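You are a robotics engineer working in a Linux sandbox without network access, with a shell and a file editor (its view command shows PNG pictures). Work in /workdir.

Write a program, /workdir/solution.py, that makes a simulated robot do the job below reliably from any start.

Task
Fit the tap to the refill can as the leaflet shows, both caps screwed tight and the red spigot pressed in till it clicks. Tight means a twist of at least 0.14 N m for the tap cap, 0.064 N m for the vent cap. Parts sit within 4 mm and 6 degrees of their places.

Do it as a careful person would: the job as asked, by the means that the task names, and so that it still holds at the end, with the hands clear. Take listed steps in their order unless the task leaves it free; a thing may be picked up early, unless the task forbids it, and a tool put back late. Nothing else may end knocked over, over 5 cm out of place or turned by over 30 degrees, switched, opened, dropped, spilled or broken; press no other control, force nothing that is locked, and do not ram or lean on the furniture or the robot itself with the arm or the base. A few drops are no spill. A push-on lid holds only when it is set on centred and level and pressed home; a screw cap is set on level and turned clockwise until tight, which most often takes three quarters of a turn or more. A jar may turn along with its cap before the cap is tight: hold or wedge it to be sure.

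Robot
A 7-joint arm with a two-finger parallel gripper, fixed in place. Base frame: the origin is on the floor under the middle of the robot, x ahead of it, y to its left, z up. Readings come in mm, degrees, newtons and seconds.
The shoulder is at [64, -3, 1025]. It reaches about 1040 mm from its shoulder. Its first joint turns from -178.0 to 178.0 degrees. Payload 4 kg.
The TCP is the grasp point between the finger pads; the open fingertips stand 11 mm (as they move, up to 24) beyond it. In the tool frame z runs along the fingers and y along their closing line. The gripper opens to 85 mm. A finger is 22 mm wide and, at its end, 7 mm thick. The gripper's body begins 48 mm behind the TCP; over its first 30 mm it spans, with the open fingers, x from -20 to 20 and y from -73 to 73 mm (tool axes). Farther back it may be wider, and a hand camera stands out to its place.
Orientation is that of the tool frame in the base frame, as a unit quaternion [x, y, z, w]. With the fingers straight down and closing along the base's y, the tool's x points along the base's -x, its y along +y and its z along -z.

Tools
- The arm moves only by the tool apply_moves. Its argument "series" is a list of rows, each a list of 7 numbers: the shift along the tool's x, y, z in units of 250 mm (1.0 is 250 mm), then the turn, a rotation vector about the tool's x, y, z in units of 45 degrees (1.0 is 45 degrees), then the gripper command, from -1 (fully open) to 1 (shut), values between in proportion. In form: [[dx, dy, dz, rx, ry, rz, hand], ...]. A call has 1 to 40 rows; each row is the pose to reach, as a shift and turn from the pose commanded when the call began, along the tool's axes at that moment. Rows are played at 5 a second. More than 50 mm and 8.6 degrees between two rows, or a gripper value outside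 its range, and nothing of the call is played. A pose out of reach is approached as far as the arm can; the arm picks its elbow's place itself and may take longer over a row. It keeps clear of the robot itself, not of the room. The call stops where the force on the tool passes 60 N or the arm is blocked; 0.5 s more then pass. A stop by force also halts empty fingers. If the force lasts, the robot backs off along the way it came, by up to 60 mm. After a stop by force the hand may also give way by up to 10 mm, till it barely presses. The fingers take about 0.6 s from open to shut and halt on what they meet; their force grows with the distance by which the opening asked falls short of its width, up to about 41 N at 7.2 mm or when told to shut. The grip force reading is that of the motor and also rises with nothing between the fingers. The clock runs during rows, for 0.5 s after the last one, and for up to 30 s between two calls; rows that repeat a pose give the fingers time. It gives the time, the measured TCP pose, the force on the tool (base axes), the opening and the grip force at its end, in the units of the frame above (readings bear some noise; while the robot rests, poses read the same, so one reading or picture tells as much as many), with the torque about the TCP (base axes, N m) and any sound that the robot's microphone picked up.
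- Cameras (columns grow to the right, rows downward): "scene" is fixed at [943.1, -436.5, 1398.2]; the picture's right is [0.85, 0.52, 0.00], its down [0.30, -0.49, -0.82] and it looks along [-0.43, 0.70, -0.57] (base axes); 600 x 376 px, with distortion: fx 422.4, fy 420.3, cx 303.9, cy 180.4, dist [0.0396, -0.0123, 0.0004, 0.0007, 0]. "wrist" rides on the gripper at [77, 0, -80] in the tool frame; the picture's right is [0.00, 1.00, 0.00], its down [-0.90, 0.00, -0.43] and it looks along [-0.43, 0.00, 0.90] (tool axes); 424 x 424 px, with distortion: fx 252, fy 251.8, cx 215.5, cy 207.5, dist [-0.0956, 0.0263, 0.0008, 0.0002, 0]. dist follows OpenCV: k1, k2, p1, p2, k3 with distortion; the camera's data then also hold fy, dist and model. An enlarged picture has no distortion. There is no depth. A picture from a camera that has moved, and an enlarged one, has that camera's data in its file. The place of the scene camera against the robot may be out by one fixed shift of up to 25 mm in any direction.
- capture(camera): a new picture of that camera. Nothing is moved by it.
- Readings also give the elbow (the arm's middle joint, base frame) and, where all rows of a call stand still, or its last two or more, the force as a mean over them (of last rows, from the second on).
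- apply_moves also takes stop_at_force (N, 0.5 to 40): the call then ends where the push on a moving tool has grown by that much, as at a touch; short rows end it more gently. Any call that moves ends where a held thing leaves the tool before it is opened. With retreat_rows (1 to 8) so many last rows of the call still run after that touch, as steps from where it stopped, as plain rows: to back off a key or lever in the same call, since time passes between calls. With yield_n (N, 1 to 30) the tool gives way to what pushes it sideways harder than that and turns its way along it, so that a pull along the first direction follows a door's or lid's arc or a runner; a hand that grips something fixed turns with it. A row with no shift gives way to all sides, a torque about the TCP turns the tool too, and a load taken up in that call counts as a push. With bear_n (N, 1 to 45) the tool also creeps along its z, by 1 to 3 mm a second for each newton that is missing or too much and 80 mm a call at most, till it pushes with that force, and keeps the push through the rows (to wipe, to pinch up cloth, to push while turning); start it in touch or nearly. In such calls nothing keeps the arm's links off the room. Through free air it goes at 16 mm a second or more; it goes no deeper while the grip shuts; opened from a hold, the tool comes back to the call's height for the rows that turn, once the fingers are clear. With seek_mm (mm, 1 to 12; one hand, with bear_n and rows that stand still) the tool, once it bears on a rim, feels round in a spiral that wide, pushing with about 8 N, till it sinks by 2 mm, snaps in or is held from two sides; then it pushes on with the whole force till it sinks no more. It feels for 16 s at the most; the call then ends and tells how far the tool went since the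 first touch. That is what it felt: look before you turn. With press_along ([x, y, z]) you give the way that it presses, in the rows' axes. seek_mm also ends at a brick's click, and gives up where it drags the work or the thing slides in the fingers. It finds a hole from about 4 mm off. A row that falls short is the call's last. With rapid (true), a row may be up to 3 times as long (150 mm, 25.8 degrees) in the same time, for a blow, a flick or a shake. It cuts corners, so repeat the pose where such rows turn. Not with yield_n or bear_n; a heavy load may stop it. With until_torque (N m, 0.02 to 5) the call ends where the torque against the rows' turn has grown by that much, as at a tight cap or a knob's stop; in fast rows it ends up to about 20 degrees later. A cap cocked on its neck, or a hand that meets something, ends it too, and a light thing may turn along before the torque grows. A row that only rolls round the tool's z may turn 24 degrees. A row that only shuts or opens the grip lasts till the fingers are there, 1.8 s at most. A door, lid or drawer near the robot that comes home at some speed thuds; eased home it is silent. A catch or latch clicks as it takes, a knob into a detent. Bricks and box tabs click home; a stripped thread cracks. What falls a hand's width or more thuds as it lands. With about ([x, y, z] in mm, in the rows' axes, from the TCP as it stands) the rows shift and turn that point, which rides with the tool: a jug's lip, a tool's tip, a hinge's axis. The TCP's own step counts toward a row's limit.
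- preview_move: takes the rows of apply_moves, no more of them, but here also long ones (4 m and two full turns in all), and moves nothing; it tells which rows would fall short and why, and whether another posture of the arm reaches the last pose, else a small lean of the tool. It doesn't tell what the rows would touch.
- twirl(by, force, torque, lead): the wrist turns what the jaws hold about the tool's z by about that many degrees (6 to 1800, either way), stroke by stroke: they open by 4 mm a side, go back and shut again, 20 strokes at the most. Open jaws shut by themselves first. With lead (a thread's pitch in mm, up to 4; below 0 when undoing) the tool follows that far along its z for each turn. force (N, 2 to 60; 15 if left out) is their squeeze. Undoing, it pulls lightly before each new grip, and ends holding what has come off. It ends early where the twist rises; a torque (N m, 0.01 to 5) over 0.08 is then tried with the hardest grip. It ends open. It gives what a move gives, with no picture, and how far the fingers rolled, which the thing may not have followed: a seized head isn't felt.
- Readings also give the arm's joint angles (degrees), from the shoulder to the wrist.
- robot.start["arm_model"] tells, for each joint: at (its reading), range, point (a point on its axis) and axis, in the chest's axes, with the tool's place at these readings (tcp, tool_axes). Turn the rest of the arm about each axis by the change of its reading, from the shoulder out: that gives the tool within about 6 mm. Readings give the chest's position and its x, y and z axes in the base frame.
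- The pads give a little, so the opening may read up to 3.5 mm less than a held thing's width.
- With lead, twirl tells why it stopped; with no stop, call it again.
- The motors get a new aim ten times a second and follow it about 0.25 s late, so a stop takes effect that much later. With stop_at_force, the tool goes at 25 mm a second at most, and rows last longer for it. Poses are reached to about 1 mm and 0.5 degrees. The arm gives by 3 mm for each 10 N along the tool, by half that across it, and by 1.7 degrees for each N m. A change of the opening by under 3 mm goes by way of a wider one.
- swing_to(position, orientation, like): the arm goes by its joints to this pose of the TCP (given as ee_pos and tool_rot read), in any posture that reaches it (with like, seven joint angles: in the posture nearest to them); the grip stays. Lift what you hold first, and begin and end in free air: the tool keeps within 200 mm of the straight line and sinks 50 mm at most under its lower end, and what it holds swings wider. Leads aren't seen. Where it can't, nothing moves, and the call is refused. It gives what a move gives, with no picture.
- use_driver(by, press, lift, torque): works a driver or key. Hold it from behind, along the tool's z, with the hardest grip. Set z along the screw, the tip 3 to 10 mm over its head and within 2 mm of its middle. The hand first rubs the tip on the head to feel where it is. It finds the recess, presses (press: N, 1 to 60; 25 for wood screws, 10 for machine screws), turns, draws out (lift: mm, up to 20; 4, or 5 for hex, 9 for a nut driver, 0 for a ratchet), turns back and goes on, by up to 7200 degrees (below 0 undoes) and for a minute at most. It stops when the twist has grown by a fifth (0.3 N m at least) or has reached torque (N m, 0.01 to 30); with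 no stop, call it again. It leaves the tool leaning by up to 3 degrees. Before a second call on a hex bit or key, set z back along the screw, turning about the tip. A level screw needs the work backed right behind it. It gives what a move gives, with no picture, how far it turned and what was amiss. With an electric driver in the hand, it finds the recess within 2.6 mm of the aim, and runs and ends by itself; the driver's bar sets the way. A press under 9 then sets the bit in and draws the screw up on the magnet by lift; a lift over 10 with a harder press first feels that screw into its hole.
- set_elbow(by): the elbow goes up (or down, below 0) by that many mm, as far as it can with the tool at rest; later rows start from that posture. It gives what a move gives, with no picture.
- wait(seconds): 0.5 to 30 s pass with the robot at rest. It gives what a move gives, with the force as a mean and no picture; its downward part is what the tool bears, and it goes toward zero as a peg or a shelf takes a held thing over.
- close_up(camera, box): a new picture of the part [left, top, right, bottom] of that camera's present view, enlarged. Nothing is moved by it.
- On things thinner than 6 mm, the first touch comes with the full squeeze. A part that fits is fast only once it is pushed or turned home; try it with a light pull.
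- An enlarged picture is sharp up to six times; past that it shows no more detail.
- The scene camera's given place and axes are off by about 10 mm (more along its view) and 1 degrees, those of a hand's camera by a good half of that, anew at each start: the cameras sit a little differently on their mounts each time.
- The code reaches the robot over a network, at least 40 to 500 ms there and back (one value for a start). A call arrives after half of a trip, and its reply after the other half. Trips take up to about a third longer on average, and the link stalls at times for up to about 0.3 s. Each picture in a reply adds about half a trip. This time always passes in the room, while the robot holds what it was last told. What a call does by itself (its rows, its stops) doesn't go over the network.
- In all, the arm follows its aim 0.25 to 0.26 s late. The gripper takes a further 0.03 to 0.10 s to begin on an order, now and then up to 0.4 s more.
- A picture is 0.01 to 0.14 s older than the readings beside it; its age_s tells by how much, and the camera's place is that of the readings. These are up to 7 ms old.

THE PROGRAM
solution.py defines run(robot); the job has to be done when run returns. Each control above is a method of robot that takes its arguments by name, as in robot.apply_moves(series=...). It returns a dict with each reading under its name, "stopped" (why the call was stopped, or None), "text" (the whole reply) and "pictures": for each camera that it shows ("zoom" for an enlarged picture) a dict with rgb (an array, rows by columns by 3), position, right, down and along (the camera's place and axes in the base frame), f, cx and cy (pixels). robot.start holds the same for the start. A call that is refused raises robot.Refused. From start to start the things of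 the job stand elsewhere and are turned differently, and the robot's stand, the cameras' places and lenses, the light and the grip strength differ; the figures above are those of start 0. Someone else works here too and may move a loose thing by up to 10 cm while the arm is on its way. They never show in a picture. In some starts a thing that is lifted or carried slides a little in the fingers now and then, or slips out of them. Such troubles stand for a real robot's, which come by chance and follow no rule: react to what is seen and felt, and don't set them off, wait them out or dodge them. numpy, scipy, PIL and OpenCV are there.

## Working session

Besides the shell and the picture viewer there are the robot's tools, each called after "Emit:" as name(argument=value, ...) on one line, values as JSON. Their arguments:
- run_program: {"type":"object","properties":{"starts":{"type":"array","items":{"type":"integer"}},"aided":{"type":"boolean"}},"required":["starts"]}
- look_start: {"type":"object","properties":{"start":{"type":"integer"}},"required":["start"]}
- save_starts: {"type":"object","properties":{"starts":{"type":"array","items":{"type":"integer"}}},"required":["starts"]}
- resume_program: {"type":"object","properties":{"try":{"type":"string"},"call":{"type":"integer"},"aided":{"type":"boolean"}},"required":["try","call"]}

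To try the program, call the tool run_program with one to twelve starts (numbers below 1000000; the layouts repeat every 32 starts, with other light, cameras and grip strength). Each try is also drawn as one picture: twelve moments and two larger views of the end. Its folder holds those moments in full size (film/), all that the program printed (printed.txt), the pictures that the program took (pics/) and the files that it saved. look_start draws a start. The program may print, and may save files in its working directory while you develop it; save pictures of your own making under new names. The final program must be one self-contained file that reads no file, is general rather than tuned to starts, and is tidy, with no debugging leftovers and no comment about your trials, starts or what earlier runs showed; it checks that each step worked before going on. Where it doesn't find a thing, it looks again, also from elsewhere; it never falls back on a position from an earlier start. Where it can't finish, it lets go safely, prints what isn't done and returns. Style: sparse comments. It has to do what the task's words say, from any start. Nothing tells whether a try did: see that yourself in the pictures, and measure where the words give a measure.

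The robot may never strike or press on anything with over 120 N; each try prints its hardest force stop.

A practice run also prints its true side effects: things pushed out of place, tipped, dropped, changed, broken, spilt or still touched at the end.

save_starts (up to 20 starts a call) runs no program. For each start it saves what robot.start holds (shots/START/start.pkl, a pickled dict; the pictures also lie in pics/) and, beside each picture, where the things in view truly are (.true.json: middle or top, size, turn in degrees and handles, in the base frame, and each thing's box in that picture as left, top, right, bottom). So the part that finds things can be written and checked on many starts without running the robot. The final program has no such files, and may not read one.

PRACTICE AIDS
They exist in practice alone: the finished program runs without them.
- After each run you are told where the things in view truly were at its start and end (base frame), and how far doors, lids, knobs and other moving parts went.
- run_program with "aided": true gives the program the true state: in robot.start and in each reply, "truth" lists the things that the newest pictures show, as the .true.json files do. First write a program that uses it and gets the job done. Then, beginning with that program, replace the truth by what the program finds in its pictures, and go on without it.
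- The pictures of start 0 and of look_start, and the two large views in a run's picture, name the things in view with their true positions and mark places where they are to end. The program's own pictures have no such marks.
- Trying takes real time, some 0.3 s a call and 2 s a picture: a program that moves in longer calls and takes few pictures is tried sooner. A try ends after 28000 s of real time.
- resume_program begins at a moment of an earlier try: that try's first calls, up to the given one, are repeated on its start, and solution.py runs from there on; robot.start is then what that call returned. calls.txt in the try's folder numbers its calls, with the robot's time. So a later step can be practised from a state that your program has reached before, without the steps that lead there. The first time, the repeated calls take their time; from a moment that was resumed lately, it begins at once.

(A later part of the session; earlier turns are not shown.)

```bash
cd /workdir && cat src/30_arm.py src/40_eyes.py
```

```text
# ---------------------------------------------------------------- the arm

class Room:
    """What the hand has to keep clear of."""

    def __init__(self):
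        self.table = None
        self.things = {}
        self.clutter = None

    def gap(self, points, without=(), table=True):
        """The least distance of each set of points (the last two axes) from the room."""
        flat = points.reshape(-1, 3)
        gap = np.full(len(flat), 100.0)
        if table and self.table is not None:
            gap = np.minimum(gap, flat[:, 2] - self.table)
        for model, pose in self.things.items():
            if model not in without:
                near = np.flatnonzero(np.linalg.norm(flat - pose.p, axis=1) < model.span + 45)
                local = pose.local(flat[near])
                for solid in model.solids:
                    if len(near) and solid not in without:
                        gap[near] = np.minimum(gap[near], solid.gap(local))
        if self.clutter is not None:
            gap = np.minimum(gap, self.clutter.query(flat, distance_upper_bound=45)[0] - 4)
        return gap.reshape(points.shape[:-1]).min(-1)


class Arm:
    """Moves the tool through absolute poses, with the elbow kept up."""

    def __init__(self, robot, room):
        self.robot, self.room = robot, room
        start, model = robot.start, robot.start["arm_model"]
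        points = np.array(model["point"])
        self.shoulder = np.array(start["chest position"]) + [points[0, 0], points[0, 1], points[1, 2]]
        self.upper, self.fore, self.hand = (np.linalg.norm(a - b) for a, b in (
            (points[3], points[1]), (points[5], points[3]), (model["tcp"], points[5])))
        self.stretch = self.upper + self.fore - 13
        self.command = -1.0
        self.load = None
        self.heard = ""
        self.read(start)
        self.aim = self.pose

    def read(self, reply):
        self.reply = reply
        self.pose = Pose(reply["ee_pos"], Rot.from_quat(reply["tool_rot"]).as_matrix())
        self.width = reply["gripper_width"]
        self.joints = np.array(reply["joint angles"])
        self.force = np.array(reply.get("mean force", reply["ft_force"]))
        self.torque = np.array(reply["ft_torque"])
        self.stopped = reply.get("stopped")
        self.heard += str(reply.get("heard", ""))
        trace(self)  # DEV

    def forearm(self, w):
        """The forearm's axes, z along it and x below it, with the elbow up and the wrist that far from the shoulder."""
        d = np.linalg.norm(w)
        pitch = np.arcsin(w[2] / d) - np.arccos(np.clip((self.fore ** 2 + d ** 2 - self.upper ** 2) / (2 * self.fore * d), -1, 1))
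        side = unit(np.array([-w[1], w[0], 0]))
        along = np.array([side[1] * np.cos(pitch), -side[0] * np.cos(pitch), np.sin(pitch)])
        return np.array([np.cross(side, along), side, along]).T

    def hinge(self, p, z):
        """The sixth joint's axis."""
        return unit(np.cross(self.forearm(p - self.hand * z - self.shoulder)[:, 2], z) + 1e-9)

    def roll(self, pose):
        """The last joint's angle at that pose."""
        hinge, y = self.hinge(pose.p, pose.axis), -pose.R[:, 1]
        return np.degrees(np.arctan2(np.cross(y, hinge) @ pose.axis, hinge @ y))

    def rolled(self, p, z, roll):
        y = -turn(-z, roll) @ self.hinge(p, z)
        return Pose(p, np.array([np.cross(y, z), y, z]).T)

    def reaches(self, pose, roll_limit=160, least_bend=15, slack=0):
        w = pose.p - self.hand * pose.axis - self.shoulder
        if not 330 < np.linalg.norm(w) < self.stretch + slack:
            return False
        z = pose.axis @ self.forearm(w)
        return least_bend < angle(z, Z) < 112 and abs(heading(z)) < 115 and abs(self.roll(pose)) < roll_limit

    def strain(self, pose):
        """A cost for poses near the arm's limits or far from its present roll."""
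        reach, roll = np.linalg.norm(pose.p - self.hand * pose.axis - self.shoulder), self.roll(pose)
        return max(0, reach + 18 - self.stretch) / 6 + max(0, abs(roll) - 135) / 15 + abs(roll - self.joints[6]) / 200

    @property
    def hold(self):
        """The tool's pose on the held part."""
        pose = self.load[1].inv()
        return Hold(pose.p, pose.R, self.width)

    @property
    def carried(self):
        """The held part's pose."""
        return self.pose @ self.load[1]

    def points(self):
        points = hand_points(round(max(self.width, 42.5 * (1 - self.command))))
        if self.load:
            part, held = self.load
            points = np.vstack([points, held(part.points[::8])])
        return points

    def play(self, poses, about=None, **options):
        """Plays poses as rows; tells whether they ran to their end."""
        for first in range(0, len(poses), 40):
            chunk = poses[first:first + 40]
            steps = [self.aim.inv() @ pose for pose in chunk]
            rows = [[*(s.p / 250), *(Rot.from_matrix(s.R).as_rotvec(degrees=True) / 45), self.command] for s in steps]
            self.read(self.robot.apply_moves(series=np.array(rows).tolist(), **options))
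            if self.stopped or "bear_n" in options or np.linalg.norm(self.pose.p - chunk[-1].p) > 14:
                self.aim = self.pose
                return not self.stopped and "bear_n" in options
            self.aim = chunk[-1]
        return True

    def line(self, goal, step=30.0, swing=7.0, **options):
        return self.play(between(self.aim, goal, step, swing), **options)

    def settle(self, goal):
        """Goes to a pose nearby and takes out what the arm falls short of it."""
        for _ in range(4):
            self.line(goal, step=15, swing=4)
            miss, twist = self.pose.p - goal.p, Rot.from_matrix(self.pose.R @ goal.R.T).as_rotvec(degrees=True)
            askew = np.linalg.norm(twist) > 0.9
            if self.stopped or np.linalg.norm(miss) < 0.7 and not askew:
                break
            self.aim = Pose(goal.p + 0.6 * miss, Rot.from_rotvec(0.7 * twist * askew, degrees=True).as_matrix() @ goal.R)

    def preset(self, width):
        """Sets the opening that the fingers take during the next move."""
        self.command = float(np.clip(1 - width / 42.5, -1, 1))

    def grip(self, width):
        self.preset(width)
        self.play([self.aim] * 3)

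    def holds(self):
        return self.reply["gripper_force"] > 3 and self.width > 2.5

    def rest(self, seconds=0.5):
        self.read(self.robot.wait(seconds=seconds))

    def across(self, first, last, step=40, swing=8):
        """Poses that swing the wrist round the shoulder, and bend and roll it evenly."""
        def state(pose, roll):
            w = pose.p - self.hand * pose.axis - self.shoulder
            z = pose.axis @ self.forearm(w)
            return np.r_[np.hypot(w[0], w[1]), heading(w), w[2], heading(z), angle(z, Z), roll + wrap(self.roll(pose) - roll)]

        def pose_of(s):
            w = turn(Z, s[1]) @ [s[0], 0, s[2]]
            z = self.forearm(w) @ turn(Z, s[3]) @ turn(Y, s[4]) @ Z
            return self.rolled(self.shoulder + w + self.hand * z, z, s[5])

        a, b, n = state(first, self.joints[6]), state(last, 0), 1
        while n < 200:
            poses = [pose_of(a + (b - a) * k / n) for k in range(1, n + 1)]
            stride = max(max(np.linalg.norm(q.p - p.p) / step, turn_between(p, q) / swing)
                         for p, q in itertools.pairwise([first] + poses))
            if stride < 1:
                break
            n = int(n * stride) + 1
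        return poses

    def route(self, goal, level):
        """Poses up to that height of the TCP, across and down to the goal."""
        def raised(pose):
            w = pose.p - self.hand * pose.axis - self.shoulder
            z = min(w[2] + max(level - pose.p[2], 0), max(w[2], 500))
            inward = min(1, np.sqrt((self.stretch + 3) ** 2 - z ** 2) / np.hypot(w[0], w[1]))
            return pose.shifted(np.r_[w[:2] * inward, z] - w)

        first, last = raised(self.aim), raised(goal)
        return between(self.aim, first, 38) + self.across(first, last) + between(last, goal, 38)

    def wanted(self, poses, goal, most):
        """The gap to keep at each pose on the way to the goal: near either end no more than there is."""
        points = self.points()
        return np.minimum(most, np.min([self.room.gap(end(points)) - 2 + np.linalg.norm([q.p - end.p for q in poses], axis=1) / 4
                                        for end in (self.aim, goal)], axis=0))

    def low_route(self, goal, via):
        """Poses that take the held part past a point to the goal, each as low as is clear; or None."""
        def over(pose, point):
            return pose.shifted((point - pose(held.p)) * [1, 1, 0])

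        held, points = self.load[1], self.points()
        start, turned = self.aim(held.p), over(goal, via)
        swing = [self.aim] + self.across(self.aim, turned.shifted(Z * (start - turned(held.p))[2]), 20, 6)
        poses = [over(pose, point) for pose, point in zip(swing, np.linspace(start, via, len(swing)))]
        poses = [Pose([*q.p[:2], self.aim.p[2]], q.R) for q in poses] + between(turned, goal, 20)
        levels = np.arange(self.room.table + 20, self.room.table + 380, 12)
        heights = []
        for pose, want in zip(poses, self.wanted(poses, goal, 18)):
            blocked = self.room.gap(pose(points) + (levels - pose.p[2])[:, None, None] * Z) < want
            heights.append(levels[blocked].max(initial=levels[0]) + 12)
        heights = maximum_filter1d(heights, 3)
        heights[len(swing):] = np.maximum.accumulate(heights[len(swing):])
        poses = [self.aim] + [Pose([*q.p[:2], z], q.R) for q, z in zip(poses, heights)] + [goal]
        poses = [pose for a, b in itertools.pairwise(poses) for pose in between(a, b, 24)]
        return poses if heights.max() < levels[-1] and all(self.reaches(q, 175, 10, 10) for q in poses[::2]) else None

    def follow(self, poses):
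        done = self.play(poses + poses[-1:] * 2)
        if done and abs(self.joints[2]) > 42:
            self.read(self.robot.set_elbow(by=250))
            self.aim = self.pose
        return done

    def travel(self, goal):
        """Goes to the goal at the lowest level that is clear."""
        points, best = self.points(), None
        for level in min(self.aim.p[2], goal.p[2]) + np.arange(0, 400, 45):
            poses = self.route(goal, level)
            spare = (self.room.gap(np.array([q(points) for q in poses])) - self.wanted(poses, goal, 28)).min()
            if best is None or spare > best[0] + 1:
                best = spare, poses
            if spare >= 0:
                break
        note("travel", len(best[1]), round(best[0], 1), goal.p, round(self.roll(goal)))  # DEV
        return self.follow(best[1])


# ---------------------------------------------------------------- looking

def grown(mask, pixels):
    return cv2.distanceTransform((~mask).astype(np.uint8), cv2.DIST_L2, 3) <= pixels


def largest_blob(view, colour):
    """The middle and area of the largest patch of that colour, and whether all of it is in view."""
    count, labels, stats, middles = cv2.connectedComponentsWithStats((view.shade(colour) > 0.5).astype(np.uint8))
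    if count < 2:
        return None, 0, False
    k = 1 + stats[1:, cv2.CC_STAT_AREA].argmax()
    rim = grown(labels == k, 3)
    whole = not (rim & view.blind).any() and not rim[[0, -1]].any() and not rim[:, [0, -1]].any()
    return middles[k], stats[k, cv2.CC_STAT_AREA], whole


def guess_can(views):
    """Roughly where the can is, from the size of the largest yellow patch."""
    best = None
    for view in views:
        middle, area, _ = largest_blob(view, "yellow")
        size = np.sqrt(area) / view.f
        if size > 0.07 and (best is None or size > best[0]):
            best = size, view.pose(view.rays(middle) * 165 / size)


class Eyes:
    """The hand camera."""
    SIGHT = unit(np.array([0, -0.28, 1]))

    def __init__(self, robot, arm, room):
        self.robot, self.arm, self.room = robot, arm, room
        self.lens = robot.start["pictures"]["wrist"]
        self.given = arm.pose.inv() @ View(self.lens).given
        self.mount = Pose()

    def snap(self, point=None, radius=None, at_load=False):
        """A picture of the whole view, or an enlarged one of a ball round a point."""
        rows, columns = self.lens["rgb"].shape[:2]
        corner, side = np.zeros(2), min(rows, columns)
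        if radius:
            v = (self.arm.pose @ self.given @ self.mount).local(point)
            xy, depth = v[:2] / max(v[2], 20), max(v[2], 20)
            xy = xy * (1 + self.lens["dist"][0] * min(xy @ xy, 1))
            side = np.clip(2 * radius * self.lens["f"] / depth, 70, side)
            corner = np.clip(xy * self.lens["f"] + [self.lens["cx"], self.lens["cy"]] - side / 2, 0, [columns - side, rows - side])
        reply = self.robot.close_up(camera="wrist", box=[int(c) for c in (*corner, *(corner + side))])
        view = View(reply["pictures"]["zoom"])
        view.tool = Pose(self.arm.pose.p, view.given.R @ self.given.R.T)
        view.given = view.tool @ self.given
        view.pose = view.given @ self.mount
        hand = Model("black", [*finger_bodies(self.arm.width), lathe((40, -75), (40, -67))])
        margin = 1.3 if self.mount.p.any() else 9
        view.blind = grown(hand.mask(view.tool, view), margin * view.f / 110)
        if self.arm.load and not at_load:
            part, held = self.arm.load
            view.blind |= grown(part.mask(view.tool @ held, view), 4 * view.f / 110)
        keep(_sys._getframe(1).f_code.co_name + "<" + _sys._getframe(2).f_code.co_name, view)  # DEV
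        return view

    def viewpoint(self, point, distance, elevations, unlike=(), subject=None):
        """A nearby, clear pose of the tool that looks at the point, from another side than before."""
        arm, options = self.arm, []
        camera = (self.given @ self.mount).inv()
        for bearing, elevation in itertools.product(range(0, 360, 20), elevations):
            back = turn(Z, bearing) @ turn(Y, -elevation) @ X
            apart = min([angle(back, v.pose.p - point) for v in unlike], default=90)
            for spin in range(0, 360, 30):
                tool = Pose(point + back * distance, turn(back, spin) @ shortest_turn(self.SIGHT, -back)) @ camera
                if arm.reaches(tool, 140, 25):
                    cost = (abs(arm.roll(tool) - arm.joints[6]) / 150 + np.linalg.norm(tool.p - arm.pose.p) / 400
                            + max(0, 42 - apart) / 5 + angle(tool.axis, -Z) / 60)
                    options.append((cost, len(options), tool, back))
        points = arm.points()
        for _, _, tool, back in sorted(options):
            sight = point + back * np.arange(45, distance, 15)[:, None]
            if self.room.gap(tool(points)) > 30 and self.room.gap(sight, [subject], table=False) > 18:
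                return tool
        return None

    def look(self, point, radius, count, distance=240, elevations=(55, 65, 75), subject=None, before=()):
        """Enlarged pictures of a place from several sides."""
        views = []
        for _ in range(count):
            for far, angles in ((distance, elevations), (distance + 70, range(35, 90, 10))):
                tool = self.viewpoint(point, far, angles, [*before, *views], subject)
                if tool:
                    self.arm.travel(tool)
                    views.append(self.snap(point, radius))
                    break
        return views

    def overview(self, bearing, radius, lean, roll, lower=0):
        """A wide picture from high up, at that bearing from the robot."""
        arm, out = self.arm, turn(Z, bearing)
        tool = arm.rolled(arm.shoulder + out @ [radius, 0, 130 - lower], out @ unit(np.array([*lean, -1.0])), roll)
        arm.travel(tool)
        return self.snap()
```

```bash
cd /workdir && cat src/60_job.py
```

```text
# ---------------------------------------------------------------- finding and handling the parts

class Bench:
    """Keeps track of the things on the table, and carries parts."""
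    SWEEP = [(-55, 520, (0.1, 0), -80, 0), (-35, 470, (0.35, 0.35), -60, 50), (-15, 520, (0.1, 0), -10, 0),
             (5, 480, (0.2, -0.4), 40, 40), (30, 500, (0.05, 0), 90, 0), (0, 430, (0.55, 0), 130, 60),
             (-30, 540, (0, -0.1), 100, 20)]
    ON_TABLE = UPRIGHT[[0, 1, 3]]

    def __init__(self, robot):
        self.robot, self.room = robot, Room()
        self.arm = Arm(robot, self.room)
        self.eyes = Eyes(robot, self.arm, self.room)
        self.guesses, self.last_seen, self.fitted = {}, {}, {}
        self.spots, self.edge = [], np.zeros(3)
        self.home = self.taken_from = self.arm.pose

    @property
    def can(self):
        return self.room.things[CAN]

    def set_can(self, pose):
        self.room.things[CAN] = pose
        self.room.things.update({part: pose @ place for part, place in self.fitted.items()})

    def set_fitted(self, part, pose):
        self.fitted[part] = self.can.inv() @ pose
        self.room.things[part] = pose

    def sweep(self, bearing):
        return [self.eyes.overview(bearing + aside, *rest) for aside, *rest in self.SWEEP]

    def survey(self):
        """Calibrates the hand camera and maps the table."""
        rough = guess_can([View(self.robot.start["pictures"]["scene"])])
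        bearings = ([] if rough is None else [heading(rough - self.arm.shoulder)]) + [0, 60, -60, 115, -115]
        for bearing in bearings:
            views = self.sweep(bearing)
            mount, points = calibrate(views)
            if mount:
                self.eyes.mount = mount
                for view in views:
                    view.pose = view.given @ mount
                can = find_can(views)
                if can:
                    break
        else:
            raise Trouble("the can was not found")
        room = self.room
        self.set_can(can)
        room.table = can.p[2]
        leaflet = find_leaflet(points, can, views)
        if leaflet:
            room.things[LEAFLET] = leaflet
        plan = Plan(views, room)
        board = plan.board()
        if board:
            room.things[BOARD] = board
        for part in PARTS:
            self.expect(part, plan.candidates(part))
        blue = plan.clutter("blue")
        blue = blue[np.linalg.norm(blue - self.last_seen.get(CAP, can.p), axis=1) > 120]
        clutter = np.vstack([plan.clutter("green"), blue])
        clutter = clutter[room.gap(clutter[:, None], table=False) > 30]
        room.clutter = cKDTree(clutter) if len(clutter) else None
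        self.spots = plan.spots()
        self.edge = near_edge(self.spots, self.arm.shoulder)
        self.measure_can()

    def expect(self, part, points):
        self.guesses[part] = points
        if points:
            self.room.things[part] = Pose([*points[0][:2], max(self.room.table + 5, points[0][2] - 36)])
            self.last_seen[part] = points[0]

    def bare(self, views):
        """Blinds the pictures where fitted parts hide the can."""
        for view, part in itertools.product(views, self.fitted):
            view.blind |= grown(part.crown.mask(self.room.things[part], view), 2 * view.scale(self.can.p + CAN_TOP * Z))
        return views

    def measure_can(self):
        for attempt in range(4):
            if attempt:
                self.set_can(find_can(self.views_round(self.can((40, 0, 100)))) or self.can)
            views = self.bare(self.eyes.look(self.can((40, 0, 140)), 125, 3, distance=300, subject=CAN))
            can = refine(CAN, self.can, views, UPRIGHT)
            mark(views, CAN, can)  # DEV
            note("can", can.p, round(can.yaw, 2), "sup", [round(support(CAN, can, [v]), 2) for v in views])  # DEV
            if views and min(support(CAN, can, [view]) for view in views) > 0.55:
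                self.set_can(can)
                self.room.table = can.p[2]
                return
        raise Trouble("the can was not found")

    def views_round(self, point):
        return self.eyes.look(point, None, 3, distance=400, elevations=(60, 70, 80), subject=CAN)

    def views_by_can(self):
        """Wide pictures of the table on each side of the can."""
        sides = self.can([(-105, 0, 0), (40, 120, 0), (215, 0, 0), (40, -120, 0)])
        return [view for side in sides for view in self.eyes.look(side, None, 1, distance=380, elevations=(60, 70, 80))]

    def study(self, part, point, before):
        """Close pictures of a place, and the part's pose in them or None; a part at their edge is looked at anew."""
        for _ in range(3):
            views = self.eyes.look(point, part.radius + 30, 3, subject=part, before=before)
            pose = views and recognise(part, point, views, self.room.table)
            if not pose:
                break
            middle = np.maximum(pose(part.middle), [-np.inf, -np.inf, self.room.table + part.height / 3])
            if np.linalg.norm(middle - point) < 26 and pose(part.points)[:, 2].min() > self.room.table - 3.5:
                return views, pose
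            point, before = middle, views
        return views, None

    def locate(self, part):
        """The part's pose; it is looked for ever wider where it is not at its last place."""
        last = self.last_seen.get(part, self.can.p)
        bearing = heading(self.can.p - self.arm.shoulder)
        searches = [None, lambda: self.views_round(last), self.views_by_can,
                    *(functools.partial(self.sweep, bearing + aside) for aside in (0, -25, 35))]
        wide, tried = [], []
        for search in searches:
            if search:
                wide = wide[-7:] + search()
                self.expect(part, Plan(wide, self.room).candidates(part) if wide else [])
            for point in self.guesses[part]:
                visits = [views for place, views in tried if np.linalg.norm(place - point) < 25]
                if len(visits) < 2:
                    views, pose = self.study(part, point, sum(visits, []))
                    tried.append((point, views))
                    if pose:
                        self.expect(part, [pose(part.middle)])
                        self.room.things[part] = pose
                        return pose
        raise Trouble(f"the {part.name} was not found")

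    def examine(self, part, pose):
        """The place of a part on the can, measured from three sides, or None where it isn't there."""
        model = part.crown
        views = self.eyes.look(pose(model.middle), model.radius + 16, 3, distance=210, elevations=(45, 55, 65), subject=part)

        def merit(p):
            return support(model, p, views) + share(model, p, views)

        best = max((fit(model, pose, views, stages + FINE) for stages in ([], [(4, True), (3, True), (2, True)])), key=merit)
        if support(model, best, views) < 0.6:
            best = max([best] + [refine(model, pose.shifted(Z * up), views) for up in (0, 6, 12)], key=merit)
        mark(views, model, best)  # DEV
        note("examine", part.name, self.can.local(best.p), "tilt", round(best.tilt, 1), "yaw", round(wrap(best.yaw - self.can.yaw), 1), round(support(model, best, views), 2), round(share(model, best, views), 2))  # DEV
        self.fitted.pop(part, None)
        if not shows(model, best, views, 0.72):
            best = self.study(part, pose(part.middle), views)[1]
        if not best:
            return None
        self.expect(part, [best(part.middle)])
        if best.tilt > 25 or np.linalg.norm((self.can.local(best.p) - part.seat.p)[:2]) > 9:
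            return None
        self.set_fitted(part, best)
        return self.fitted[part]

    def clearance(self, tool, width, without, back):
        """The hand's distance from the room there and on its way in; -inf where it is out of reach."""
        poses = [tool.shifted(back * t) for t in (0, 0.3, 0.6, 1)]
        if not (self.arm.reaches(poses[0]) and self.arm.reaches(poses[-1])):
            return -np.inf
        points = np.vstack([tool(hand_points(width))] + [pose(hand_points(width + SPARE)) for pose in poses])
        return (self.room.gap(points[:, None], without) - np.tile(margins(width), 5)).min()

    def pick_cost(self, part, pose, hold):
        """How awkward that hold is on the table; inf where the hand cannot be there."""
        tool = pose @ hold
        gap = self.clearance(tool, hold.width, [part, STRAINER, *NECKS] if part in self.fitted else [part], -tool.axis * 50)
        if tool.axis[2] > -0.3 or gap < -0.5:
            return np.inf
        return (180 - tool.tilt) / 14 + max(0, 6 - gap) ** 2 / 8 + self.arm.strain(tool)

    def seat_cost(self, part, hold, seat):
        """How awkward it is to hold the part at that place on the can; inf where the hand cannot be there."""
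        tool = self.can @ seat @ hold
        gap = self.clearance(tool, hold.width, [part, STRAINER, RING, *NECKS], Z * 50)
        if gap < 1.5:
            return np.inf
        return hold.lean / 14 + max(0, 15 - gap) / 5 + self.arm.strain(tool)

    def best_seat(self, part, hold, seats):
        """The least cost, and its seat, among seats that each have a cost of their own."""
        def cost(seat):
            total = seats[seat] + self.seat_cost(part, hold, seat)
            if total < np.inf and isinstance(part, Cap):
                total += 2 * (self.seat_cost(part, hold, spun(seat, [-60])[0]) == np.inf)
            return total

        return min(((cost(seat), seat) for seat in seats), key=lambda pair: pair[0])

    def choose_hold(self, part, pose, seats):
        """The best hold that leads to a seat, else the one that suits laying the part down anew; and which it is."""
        options = [(extra + self.pick_cost(part, pose, hold), hold) for hold, extra in part.holds.items()
                   if (pose.R @ hold.axis)[2] < -0.3]
        options = sorted((pair for pair in options if pair[0] < np.inf), key=lambda pair: pair[0] + pair[1].lean / 14)
        best = np.inf, None
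        for cost, hold in options[:80]:
            if cost + hold.lean / 14 < best[0] and hold.lean <= 90:
                total = cost + self.best_seat(part, hold, seats)[0]
                best = (total, hold) if total < best[0] else best
        note("  holds", len(options), round(best[0], 1))  # DEV
        if best[1]:
            return best[1], True

        def outlook(pair):
            return pair[0] + min([angle(R[2], Z) / 9 for R in part.ways_to_lay(pair[1])], default=25)

        return min(options, key=outlook, default=(0, None))[1], False

    def pick(self, part, pose, hold):
        """Takes the part up; tells whether that worked."""
        arm, tool = self.arm, pose @ hold
        depth = (tool.local(pose(part.points))[:, 2]).min()
        back = tool.shifted(-tool.axis * (tip(hold.width) - depth + 14))
        model = part.crown if self.fitted.pop(part, None) else part
        note("pick", part.name, "lean", round(hold.lean), "w", hold.width, "tool lean", round(180 - tool.tilt), "roll", round(arm.roll(tool)))  # DEV
        arm.preset(hold.width + SPARE)
        if not arm.travel(back):
            return False
        arm.settle(back)
        view = self.eyes.snap(pose(model.middle), model.radius + 14)
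        seen = fit(model, pose, [view], FINE, SLIDE[:2])
        mark([view], model, seen)  # DEV
        note("  hover", seen.p - pose.p, round(support(model, seen, [view]), 2), round(share(model, seen, [view]), 2))  # DEV
        if not shows(model, seen, [view]) or np.linalg.norm(seen.p - pose.p) > 2.5:
            return False
        if arm.line(tool, step=8, stop_at_force=5) or np.linalg.norm(arm.pose.p - tool.p) < 2.5:
            arm.grip(hold.width - part.squeeze)
            note("  gripped", arm.width, arm.reply["gripper_force"], arm.force)  # DEV
            if part is SPIGOT and 6 < arm.width < 11 and hold.lean <= 90 and abs(hold.R[2, 1]) < 0.5:
                # A slanting wing rolls up flat between the pads.
                pose, hold = pose @ Pose(R=turn(Z, wrap(heading(hold.R[:, 1]) - 90, 180))), Hold(hold.p, hold.R, 8)
            if arm.holds() and -11 < arm.width - hold.width < 6:
                arm.load, self.taken_from = (part, arm.pose.inv() @ pose), arm.pose
                del self.room.things[part]
                if arm.line(arm.aim.shifted(Z * 45), step=9, stop_at_force=9) or not arm.holds():
                    return True
                self.room.things[part], arm.load = pose, None
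            arm.grip(hold.width + SPARE)
        arm.line(back, step=15)
        return False

    def inspect(self):
        """Measures how the part sits in the fingers; tells whether it is still there."""
        arm = self.arm
        part, held = arm.load
        if not arm.holds():
            return False
        view = self.eyes.snap(arm.pose(held(part.middle)), part.radius + 14, at_load=True)
        before = view.tool @ held
        pose = fit(part, before, [view], FINE)
        pinch, centre = view.tool(Z * (tip(arm.width) - 6)), before
        for enough in (0.8, 0.85, 0.85):
            if support(part, pose, [view], inner=True) > enough:
                break
            starts = [centre.turned(turn(view.tool.R[:, 1], swing), pinch).shifted(view.tool.axis * slide)
                      for swing in (0, -12, 12, -25, 25) for slide in (0, -5, 5, 10)]
            starts += spun(centre, (-40, -20, 20, 40) if part.period else ())
            tries = [pose] + [refine(part, start, [view]) for start in starts]
            centre = pose = max(tries, key=lambda p: support(part, p, [view], inner=True) + overlap(part, p, [view]))
            if pose is tries[0]:
                break
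        shift, sight = pose(part.middle) - before(part.middle), unit(pose(part.middle) - view.pose.p)
        if np.linalg.norm(shift) < 3:
            pose = pose.shifted(-sight * 0.5 * (shift @ view.tool.axis) / (sight @ view.tool.axis))
        now = view.tool.inv() @ pose
        mark([view], part, pose)  # DEV
        note("  in hand", now(part.middle) - held(part.middle), Rot.from_matrix(now.R @ held.R.T).as_rotvec(degrees=True), round(support(part, pose, [view]), 2), round(support(part, pose, [view], True), 2), round(share(part, pose, [view]), 2), arm.width)  # DEV
        if shows(part, pose, [view]):
            arm.load = part, now
        return True

    def sight(self, model):
        """The can's pose by one picture, from where the hand is, of the can or of its tap cap; or None."""
        pose = self.room.things[model]
        if model is CAN:
            views = self.bare([self.eyes.snap()])
            seen = refine(CAN, pose, views, self.ON_TABLE)
        else:
            views = [self.eyes.snap(pose(model.middle), model.radius + 15)]
            seen = fit(model, pose, views, [(3, False)] + FINE, SLIDE[:2])
        mark(views, model, seen)  # DEV
        note("  target", seen.p - pose.p, round(seen.yaw - pose.yaw, 2), round(support(model, seen, views), 2), round(share(model, seen, views), 2))  # DEV
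        return seen @ pose.inv() @ self.can if shows(model, seen, views) else None

    def carry(self, goal):
        """Takes the held part to the tool's goal; in case it falls, low and away from the table's edge and other parts."""
        arm = self.arm
        others = [self.last_seen[part][:2] for part in PARTS if part in self.room.things and part not in self.fitted]

        def risk(poses):
            path = np.array([pose(arm.load[1].p) for pose in poses])
            beyond = path[:, :2] @ self.edge[:2] + self.edge[2]
            lengths = np.linalg.norm(np.diff(path, axis=0), axis=1)
            over = sum(ramp(np.linalg.norm(path[:, :2] - other, axis=1), 65, 35) for other in others)
            return lengths @ ((path[:, 2] - self.room.table + 30) * (0.3 + np.exp(np.minimum(beyond, 150) / 70)) + 120 * over)[1:]

        start, end = arm.carried.p, goal(arm.load[1].p)
        aside = np.cross(Z, unit(end - start))
        vias = [*end + circle(160, 0, n=12), *((start + end) / 2 + aside * by for by in (-90, -50, 50, 90))]
        vias = [end, *(via for via in vias if self.edge @ [*via[:2], 1] < 25
                       and np.linalg.norm((via - start)[:2]) < np.linalg.norm((end - start)[:2]) + 120)]
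        ways = [poses for poses in (arm.low_route(goal, via) for via in vias) if poses]
        note("carry", len(vias), [(len(w), round(risk(w) / 1000)) for w in ways])  # DEV
        return arm.follow(min(ways, key=risk)) if ways else arm.travel(goal)

    def hover(self, part, seats):
        """Brings the held part over its seat, lined up by sight; gives that seat, or None."""
        arm, seat, measured = self.arm, None, False
        for _ in range(10):
            if seat is None or self.seat_cost(part, arm.hold, seat) == np.inf:
                cost, seat = self.best_seat(part, arm.hold, seats)
                if cost == np.inf:
                    return None
            goal = (self.can @ seat @ arm.hold).shifted(Z * part.lift)
            if np.linalg.norm(goal.p[:2] - arm.aim.p[:2]) > 25 or turn_between(goal, arm.aim) > 18:
                self.carry(goal)
            if not arm.holds():
                return None
            arm.settle(goal)
            if not self.inspect():
                return None
            seen = self.sight(CAP if part is SPIGOT else CAN)
            moved = np.linalg.norm(seen(seat.p) - self.can(seat.p)) if seen else np.inf
            if moved > 4 and not measured or 6 < moved < np.inf:
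                self.measure_can()
                measured, seat = True, None
                continue
            if part is SPIGOT and moved < 1.5:
                self.set_can(seen)
            error = (self.can @ seat).inv() @ arm.carried
            if np.linalg.norm(error.p[:2]) < 1.6 and error.tilt < 2.5:
                return seat
        return None

    def lower(self, pose, force=4, beyond=3):
        """Lets the held part down to that pose; tells whether it touched."""
        arm = self.arm
        goal = Pose(pose.p - arm.aim.R @ arm.load[1].p, arm.aim.R)
        arm.line(Pose([*goal.p[:2], arm.aim.p[2] - 2], goal.R))
        free = arm.line(goal.shifted(-beyond * Z), step=2.5, stop_at_force=force)
        note("  lowered", (pose.inv() @ arm.carried).p, round((pose.inv() @ arm.carried).tilt, 1), arm.force, free)  # DEV
        return not free

    def press(self, force, **options):
        arm = self.arm
        arm.play([arm.aim] * 6, bear_n=force, press_along=(-Z @ arm.aim.R).tolist(), **options)
        note("  press", force, options, self.can.local(arm.carried.p), arm.force, arm.heard, arm.reply["text"][:400] if options else "")  # DEV

    def deliver(self, part, seats):
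        """Sets the held part on one of its seats, feeling for the way in where it meets a rim; gives that seat, or None."""
        def short():
            return self.can.local(arm.carried.p)[2] - seat.p[2] > part.slack

        arm = self.arm
        for _ in range(3):
            seat = self.hover(part, seats)
            if not seat:
                break
            self.lower(self.can @ seat, beyond=3 if part is RING else 5)
            if arm.holds() and short() and part is not RING:
                self.press(4, seek_mm=4)
            if not (arm.holds() and short()):
                return seat
            arm.line(arm.aim.shifted(Z * 12))
        return None

    def release(self, rise=30):
        arm = self.arm
        part, pose = arm.load[0], arm.carried
        self.expect(part, [pose(part.middle)])
        self.room.things[part] = pose
        arm.grip(min(arm.width + SPARE + 1, 85))
        arm.load = None
        arm.line(arm.aim.shifted(Z * rise), step=15)

    def free_spots(self, part):
        """Level places with room for the part, those in easy reach first."""
        spots, rim = [], circle(part.radius + 3, 0, n=12)
        for spot in self.spots:
            spot = np.r_[spot[:2], self.room.table]
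            if BOARD in self.room.things and (BOARD.solids[0].gap(self.room.things[BOARD].local(spot + rim + 5 * Z)) < 0).all():
                spot[2] += BOARD_TOP
            if self.room.gap(spot + rim + 14 * Z, table=False) > 10:
                spots.append(spot)
        return sorted(spots, key=lambda spot: abs(np.linalg.norm((spot - self.arm.shoulder)[:2]) - 570))

    def rests(self):
        """Poses in which the held part can be laid on the table, the most upright first."""
        part, hold = self.arm.load[0], self.arm.hold
        spots = self.free_spots(part)[:60:2]
        ways = [(self.taken_from @ self.arm.load[1]).R, *part.ways_to_lay(hold)]
        for R in sorted(ways, key=lambda R: 0 if R[2, 2] > 0.9999 else 1 if abs(R[2, 2]) < 0.35 else 2):
            follow = min(part.holds, key=lambda h: (R @ h.axis)[2] + abs(h.lean - 54) / 20 + 3 * abs(h.R[:, 1] @ R[2]))
            options = []
            for spot, yaw in itertools.product(spots, range(0, 360, 30)):
                pose = part.resting(turn(Z, yaw) @ R, spot)
                cost = self.pick_cost(part, pose, hold)
                if cost < np.inf and abs(R[2, 2]) < 0.35:
                    cost += min(20, *(self.pick_cost(part, pose, h) for h in (follow, flipped(follow))))
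                options.append((cost + len(options) / 200, pose))
            yield from (pose for cost, pose in sorted(options, key=lambda pair: pair[0])[:24:12] if cost < np.inf)

    def put_down(self):
        """Lays the held part on the table, else where it came from."""
        arm = self.arm
        part = arm.load[0]
        for pose in itertools.chain(self.rests(), [self.taken_from @ arm.load[1]]):
            note("put down", pose.p, round(pose.tilt), "tool lean", round(180 - (pose @ arm.hold).tilt))  # DEV
            above = (pose @ arm.hold).shifted(Z * 25)
            self.carry(above)
            if not self.inspect():
                return self.lost()
            arm.settle((pose @ arm.hold).shifted(Z * 25))
            if self.lower(pose, force=3, beyond=5):
                break
            arm.line(above)
        self.release(part.height + 15)

    def lost(self):
        """Notes that the part has left the fingers."""
        arm = self.arm
        part = arm.load[0]
        self.guesses[part], self.last_seen[part] = [], np.r_[arm.carried.p[:2], self.room.table + 40]
        arm.load = None
        arm.preset(60)

    def fetch(self, part, seats, fussy=False):
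        """Finds the part and sets it on one of its seats, which it gives; if fussy, on one of the best."""
        arm, misses, relaid = self.arm, 0, 0
        for _ in range(10):
            pose = self.room.things[part] if part in self.fitted else self.locate(part)
            if not part.period:
                pose = Pose(pose.p, turn(Z, heading(pose.axis)) @ turn(Y, pose.tilt))
            offered = {seat: cost for seat, cost in seats.items() if cost < 4 or relaid > 1 or not fussy}
            hold, direct = self.choose_hold(part, pose, offered)
            if hold is None:
                misses += 1
                if misses > 1:
                    raise Trouble(f"the {part.name} lies where the hand cannot take it")
            elif self.pick(part, pose, hold):
                seat = self.inspect() and direct and self.deliver(part, offered)
                if seat:
                    return seat
                relaid += arm.holds() and pose.tilt < 45
                self.put_down() if arm.holds() else self.lost()
        raise Trouble(f"the {part.name} could not be brought to the can")
```

```bash
cd /workdir && cat src/70_fit.py src/90_run.py e17.py
```

```text
# ---------------------------------------------------------------- the job

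def seats_at(pose, period=0):
    """A seat in all its turns, each with a cost for how far that turn shows."""
    return {seat: period and min(abs(wrap(seat.yaw - pose.yaw, period)) / 5, 12) for seat in spun(pose)}


class Job(Bench):
    def over_neck(self, direction, height, width):
        """The tool's pose over the big neck with its fingertips at that height, closing along about that heading."""
        for lean, aside, half in itertools.product(both_ways(SLIGHT), (0, 20, -20, 45, -45, 90), (0, 180)):
            tool = Pose(self.can.p) @ grasp(height + 4, height, width, direction + aside + half, lean)
            if self.clearance(tool, 50, [*NECKS, *self.fitted], Z * 40) > 2:
                return tool
        raise Trouble("the neck is out of reach")

    def centre_on_neck(self, direction):
        """Closes the fingers lightly round the neck's rim, which lines up what lies on it."""
        arm, tool = self.arm, self.over_neck(direction, NECK_TOP - 3, 47)
        arm.preset(62)
        arm.travel(tool.shifted(Z * 25))
        arm.settle(tool.shifted(Z * 25))
        if arm.line(tool, step=5, stop_at_force=4):
            arm.grip(44)
            note("  centred", arm.width, arm.force)  # DEV
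            arm.grip(62)
        arm.line(tool.shifted(Z * 25), step=15)

    def pat_ring(self, direction):
        arm, tool = self.arm, self.over_neck(direction, RING.seat.p[2] + RING.height, 36)
        arm.preset(36)
        arm.travel(tool.shifted(Z * 12))
        arm.line(tool.shifted(-3 * Z), step=2, stop_at_force=5)
        note("  patted", arm.pose.p - tool.p, arm.force)  # DEV
        arm.line(tool.shifted(Z * 25), step=15)

    def fit_strainer(self):
        for _ in range(4):
            self.fetch(STRAINER, seats_at(STRAINER.seat))
            self.release()
            for tries in range(3):
                place = self.examine(STRAINER, self.can @ STRAINER.seat)
                if place is None or place.tilt > 3 or abs(place.p[2] - STRAINER.seat.p[2]) > 2.5:
                    break
                off = place(FLANGE.middle)[:2]
                if np.linalg.norm(off) < (1.0, 1.2, 2.5)[tries]:
                    return
                if np.linalg.norm(off) > 2:
                    self.measure_can()
                else:
                    self.centre_on_neck(heading(off) + self.can.yaw)
        raise Trouble("the strainer does not sit in the neck")

    def fit_ring(self):
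        for _ in range(4):
            collar = self.fitted[STRAINER](Z * STRAINER.height) * [1, 1, 0]
            seat = self.fetch(RING, seats_at(RING.seat.shifted(collar)))
            self.release()
            for tries in range(4):
                place = self.examine(RING, self.can @ seat)
                off = np.linalg.norm(place.p[:2]) if place else np.inf
                flat = off < 6 and place.tilt < 2 and place.p[2] < RING.seat.p[2] + 0.9
                if flat and off < (1.6, 2, 3, 3)[tries]:
                    return
                if off > 6 or tries == 3:
                    break
                direction = self.can.yaw + heading(place.p if flat else place.axis)
                self.centre_on_neck(direction)
                if not flat:
                    self.pat_ring(direction)
        raise Trouble("the sealing ring does not sit on the strainer")

    def on_neck(self, cap):
        """The held cap's place on the can, as the hand tells it."""
        place = self.can.inv() @ self.arm.carried
        return Pose([*cap.seat.p[:2], place.p[2]], turn(Z, place.yaw))

    def free_turn(self, cap):
        """How far the hand can turn the held cap clockwise."""
        if not (self.arm.load and self.arm.holds()) or self.arm.hold.lean > 40:
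            return 0
        place, hold = self.can.inv() @ self.arm.carried, self.arm.hold
        return next((by - 5 for by in range(5, 330, 5)
                     if self.seat_cost(cap, hold, place.turned(turn(Z, -by))) == np.inf), 325)

    def twist(self):
        """The torque that the hand puts on the held cap, clockwise."""
        arm = self.arm
        return arm.torque[2] + np.cross(arm.pose.p - arm.carried.p, arm.force)[2] / 1000

    def roll_cap(self, by, step, press, **options):
        """Turns the held cap clockwise while bearing on it; gives how far it went."""
        arm, start = self.arm, self.arm.pose
        n = int(np.ceil(by / step))
        for first in range(0, n, 38):
            axis = (arm.aim @ arm.load[1]).p
            steps = np.arange(1, min(n - first, 38) + 1) * by / n
            poses = [arm.aim.turned(turn(Z, -a), axis) for a in steps]
            if press:
                poses.append(poses[-1])
                options.update(bear_n=press, press_along=(-Z @ arm.aim.R).tolist())
            if not arm.play(poses, **options):
                break
        went = (heading(start.R[:, 1]) - heading(arm.pose.R[:, 1]) + 15) % 360 - 15
        note("  rolled", round(went), "of", round(by), (self.can.inv() @ arm.carried).p, "yaw", round((self.can.inv() @ arm.carried).yaw), "T", round(self.twist(), 2), arm.force, arm.width, "J", arm.joints[[2, 6]], "STOP" if arm.stopped else "")  # DEV
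        return went

    def let_go(self, cap):
        if self.arm.load:
            place = self.on_neck(cap)
            self.release(cap.height + 8)
            self.set_fitted(cap, self.can @ place.shifted(Z * max(0, cap.seat.p[2] - place.p[2])))

    def turning_hold(self, cap, place):
        """The hold from which the hand can turn the cap farthest, or None."""
        best, grip = (0, None), cap.grips[0]
        for lean in both_ways(SLIGHT):
            holds = [grasp(grip.pinch, grip.lowest, cap.hold(grip, 0, 0).width, spin, lean) for spin in range(0, 360, 6)]
            fits = [self.seat_cost(cap, hold, place) < np.inf for hold in holds]
            for k, hold in enumerate(holds):
                run = 6 * next((n for n in range(50) if not fits[k - n]), 50) - 6
                merit = run * (1 - abs(lean) / 60)
                if merit > best[0] and fits[(k + 1) % 60] and cap.hold(grip, 6 * k, lean):
                    best = merit, hold
            if best[0] > 90:
                break
        return best[1]

    def regrip(self, cap):
        """Lets go of a cap on its neck and takes it anew; tells whether that worked."""
        arm = self.arm
        self.let_go(cap)
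        for attempt in range(2):
            if attempt:
                self.measure_can()
                if not self.examine(cap, self.room.things[cap]):
                    return False
            place = self.fitted[cap]
            off = place.p - cap.seat.p
            if np.linalg.norm(off[:2]) > 5 or off[2] > cap.thread + 4.5 or place.tilt > 15:
                return False
            place = Pose([*cap.seat.p[:2], place.p[2]], turn(Z, place.yaw))
            hold = self.turning_hold(cap, place)
            if hold is None:
                raise Trouble(f"the hand cannot turn the {cap.name}")
            above = (self.can @ place @ hold).shifted(Z * (cap.height + 8))
            arm.preset(hold.width + SPARE)
            arm.travel(above)
            arm.settle(above)
            can = self.sight(CAN)
            if can and np.linalg.norm(can(place.p) - self.can(place.p)) < 4:
                self.set_can(can)
            elif attempt == 0:
                continue
            view = self.eyes.snap((self.can @ place)(cap.middle), cap.radius + 14)
            seen = refine(cap, self.can @ place, [view], UPRIGHT[[2, 3]])
            mark([view], cap, seen)  # DEV
            note("  regrip lean", round(hold.lean), self.can.local(seen.p) - place.p, round(wrap(seen.yaw - self.can.yaw - place.yaw), 1), round(support(cap, seen, [view]), 2), round(share(cap, seen, [view]), 2))  # DEV
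            check = fit(cap, seen, [view], FINE, SLIDE[:2])
            note("   check", check.p - seen.p, round(support(cap, check, [view]), 2))  # DEV
            if not (shows(cap, check, [view], 0.75) and np.linalg.norm(check.p - (self.can @ place).p) < 5):
                if attempt == 0:
                    continue
                seen = self.can @ place
            tool = Pose(seen.p, self.can.R @ place.R) @ hold
            arm.settle(Pose([*tool.p[:2], arm.aim.p[2] - 3], tool.R))
            if arm.line(tool, step=8, stop_at_force=6) or arm.pose.p[2] - tool.p[2] < 3:
                arm.grip(0)
                del self.fitted[cap], self.room.things[cap]
                arm.load = cap, arm.pose.inv() @ seen
                return arm.holds() and -3.6 < arm.width - hold.width < 1.6
            arm.line(above, step=15)
        return False

    def can_turned(self):
        """How far the can has turned along since it was last sighted."""
        before = self.can.yaw
        self.set_can(self.sight(CAN) or self.can)
        return wrap(before - self.can.yaw)

    def tighten_cap(self):
        """Turns on in small steps, holding the can down through the cap, till the twist is well over tight."""
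        press, twists = 18, []
        for step in range(1, 37):
            if self.free_turn(CAP) < 5 and not self.regrip(CAP):
                return False
            self.roll_cap(3, 1.5, press)
            twists.append(self.twist() / CAP.tight)
            if twists[-1] > 4 or step > 1 and min(twists[-2:]) > 2.5:
                return True
            if step % 4 == 0:
                if self.can_turned() > 4:
                    if np.median(twists[-4:]) > 2:
                        return True
                    press = min(press + 8, 34)
                elif max(twists[-4:]) < 0.7:
                    return False
        return False

    def tighten_vent(self):
        """Turns on till the pads slip round the small cap, and ends while they push it clockwise."""
        twists = []
        for step in range(1, 41):
            if self.free_turn(VENT) < 10 and not self.regrip(VENT):
                return False
            self.roll_cap(6, 3, 0)
            twists.append(self.twist() / VENT.tight)
            firm = np.flatnonzero(np.array(twists) > 1.7)
            if twists[-1] > 1.7 and len(firm) >= 4 and (np.ptp(firm) >= 8 or self.can_turned() > 4):
                return True
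            if step >= 6 and max(twists[-6:]) < 1:
                return False
        return False

    def drive(self, cap):
        """Screws on a cap that stands on its neck; tells whether it came tight."""
        arm, turned, stalls = self.arm, 0, 0
        while turned < 360 * cap.thread / cap.PITCH + 540 and stalls < 5:
            if self.free_turn(cap) < 10 and not self.regrip(cap):
                return False
            left = 360 * (self.on_neck(cap).p[2] - cap.seat.p[2] - 1) / cap.PITCH
            went = self.roll_cap(max(min(self.free_turn(cap), max(left, 36)), 5), 4, 8 if left > 36 else 12,
                                 until_torque=cap.tight + 0.07)
            turned += went
            height = self.on_neck(cap).p[2] - cap.seat.p[2]
            if not arm.holds() or turned > 450 and height > cap.thread - 1.5:
                return False
            if arm.stopped or left <= 36 and self.can_turned() > 4:
                stalls += 1
                if height < 3 and (self.tighten_cap() if cap is CAP else self.tighten_vent()):
                    note("TURNED", turned)  # DEV
                    return True
                self.let_go(cap)
            elif went < 3:
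                stalls += 1
                self.let_go(cap)
        return False

    def screw(self, cap):
        # The cap is set on turned back by what its thread takes, so that it ends as the leaflet shows.
        seats = seats_at(cap.seat @ Pose(Z * cap.thread, turn(Z, 360 * cap.thread / cap.PITCH)), cap.period)
        place = None
        for _ in range(4):
            if place is None or place.tilt > 4 or place.p[2] > cap.seat.p[2] + cap.thread - 1.5:
                self.fetch(cap, seats, fussy=True)
                self.arm.grip(0)
            tight = self.drive(cap)
            self.let_go(cap)
            self.measure_can()
            place = self.examine(cap, self.room.things[cap])
            if tight and place and place.tilt < 4 and np.linalg.norm(place.p - cap.seat.p) < 2:
                return
        raise Trouble(f"the {cap.name} does not come tight")

    def fit_cap(self):
        self.screw(CAP)

    def fit_vent(self):
        self.measure_can()
        self.screw(VENT)

    def clicked(self):
        return "click" in self.arm.heard or "snap" in self.arm.heard

    def fit_spigot(self):
        arm, fast = self.arm, False
        for tries in range(5):
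            cap = self.fitted[CAP]
            home = Pose(cap(SPIGOT.seat.p - CAP.seat.p), turn(Z, cap.yaw))
            seats = seats_at(home.shifted(14 * Z), SPIGOT.period)
            arm.heard = ""
            seat = self.fetch(SPIGOT, seats)
            # With its wing well across, it is left standing loosely in the bore and taken anew.
            if seats[seat] < 4 or tries:
                self.lower(self.can @ seat.shifted(-14 * Z))
                for force in (15, 25, 35):
                    if arm.holds() and not fast:
                        self.press(force)
                        fast = self.clicked()
                if arm.holds() and not fast:
                    light_pull = float(np.clip(arm.force[2] + 4, 4, 40))
                    fast = not arm.line(arm.aim.shifted(Z * 14), step=1, stop_at_force=light_pull)
            self.release()
            place = self.examine(SPIGOT, self.can @ seat.shifted(-14 * Z))
            if (fast or self.clicked()) and place and place.tilt < 4 and np.linalg.norm(place.p - home.p) < 2:
                return
            fast = False
        raise Trouble("the spigot does not click in")

    def withdraw(self):
        """Lets go of what is held and takes the hand clear."""
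        arm = self.arm
        if arm.load and arm.holds():
            part = arm.load[0]
            off = self.can.local(arm.carried.p) - part.seat.p
            self.release(60) if np.linalg.norm(off[:2]) < 4 and off[2] < 12 else self.put_down()
        arm.load = None
        arm.preset(85)
        arm.travel(self.home)


def run(robot):
    robot = Counted(robot)  # DEV
    job = Job(robot)
    steps = [("finding the can and the parts", job.survey), ("the strainer in the neck", job.fit_strainer),
             ("the sealing ring on the strainer", job.fit_ring), ("the tap cap screwed tight", job.fit_cap),
             ("the spigot pressed in", job.fit_spigot), ("the vent cap screwed tight", job.fit_vent)]
    try:
        while steps:
            steps[0][1]()
            steps.pop(0)
        print("The tap is fitted.")
    except Exception as trouble:
        import traceback; traceback.print_exc(file=_OUT)  # DEV
        print(f"Stopped: {trouble}. Not done: {'; '.join(name for name, _ in steps)}.")
    finally:  # DEV
        dump()  # DEV
    try:
        job.withdraw()
    except (Trouble, robot.Refused) as trouble:
        print(f"The hand could not be taken clear: {trouble}")
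# dev: injected drops and mis-aimed insertions
_follow,_lower,_fetch=Arm.follow,Bench.lower,Bench.fetch
_S={}
def follow(self,poses):
    part=self.load and self.load[0]
    if part in _S['drop'] and _sys._getframe(1).f_code.co_name=='carry':
        _S['drop'].remove(part);job=_S['job'];rng=_S['rng']
        P=np.array([q(self.load[1].p) for q in poses]);ok=np.flatnonzero((P[:,2]<job.room.table+_S['high'])&(P[:,:2]@job.edge[:2]+job.edge[2]<0))
        k=rng.choice(ok) if len(ok) else 0
        self.play(poses[:k+1])
        if part is not RING:
            for a in rng.permutation([55,-55,45,-45,35,-35]):
                q=self.aim.turned(turn(self.aim.R[:,1],a),self.carried(part.middle)).shifted(Z*15)
                if self.reaches(q) and job.room.gap(q(self.points()))>5: self.line(q);break
        note('!! INJECTED DROP',part.name,self.carried.p,round(self.carried.tilt))
        c=self.command;self.grip(85);self.line(self.aim.shifted(Z*25));self.command=c;self.play([self.aim]*3)
        return False
    return _follow(self,poses)
def lower(self,pose,**o):
    part=self.arm.load[0]
    if part in _S['miss'] and _sys._getframe(1).f_code.co_name=='deliver':
        _S['miss'].remove(part);pose=pose.shifted(turn(Z,_S['rng'].uniform(0,360))@[3.0,0,0]);note('!! INJECTED MISS',part.name)
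    return _lower(self,pose,**o)
def fetch(self,part,seats,**o):
    if part is SPIGOT and _S.pop('across',0): seats={s:c for s,c in seats.items() if c>10};note('!! INJECTED ACROSS')
    return _fetch(self,part,seats,**o)
Arm.follow,Bench.lower,Bench.fetch=follow,lower,fetch
_init=Job.__init__
def init(self,robot):
    _init(self,robot);rng=np.random.default_rng(int(abs(sum(robot.start['ee_pos']))*10+abs(robot.start['pictures']['wrist']['f'])*100))
    _S.update(job=self,rng=rng,drop=[p for p,c in zip(PARTS,DROP) if rng.random()<c],miss=[p for p in (CAP,SPIGOT,VENT) if rng.random()<MISS],across=rng.random()<ACROSS,high=HIGH)
Job.__init__=init
DROP,MISS,ACROSS,HIGH=(.4,.6,.6,.5,.4),.15,.15,230
```

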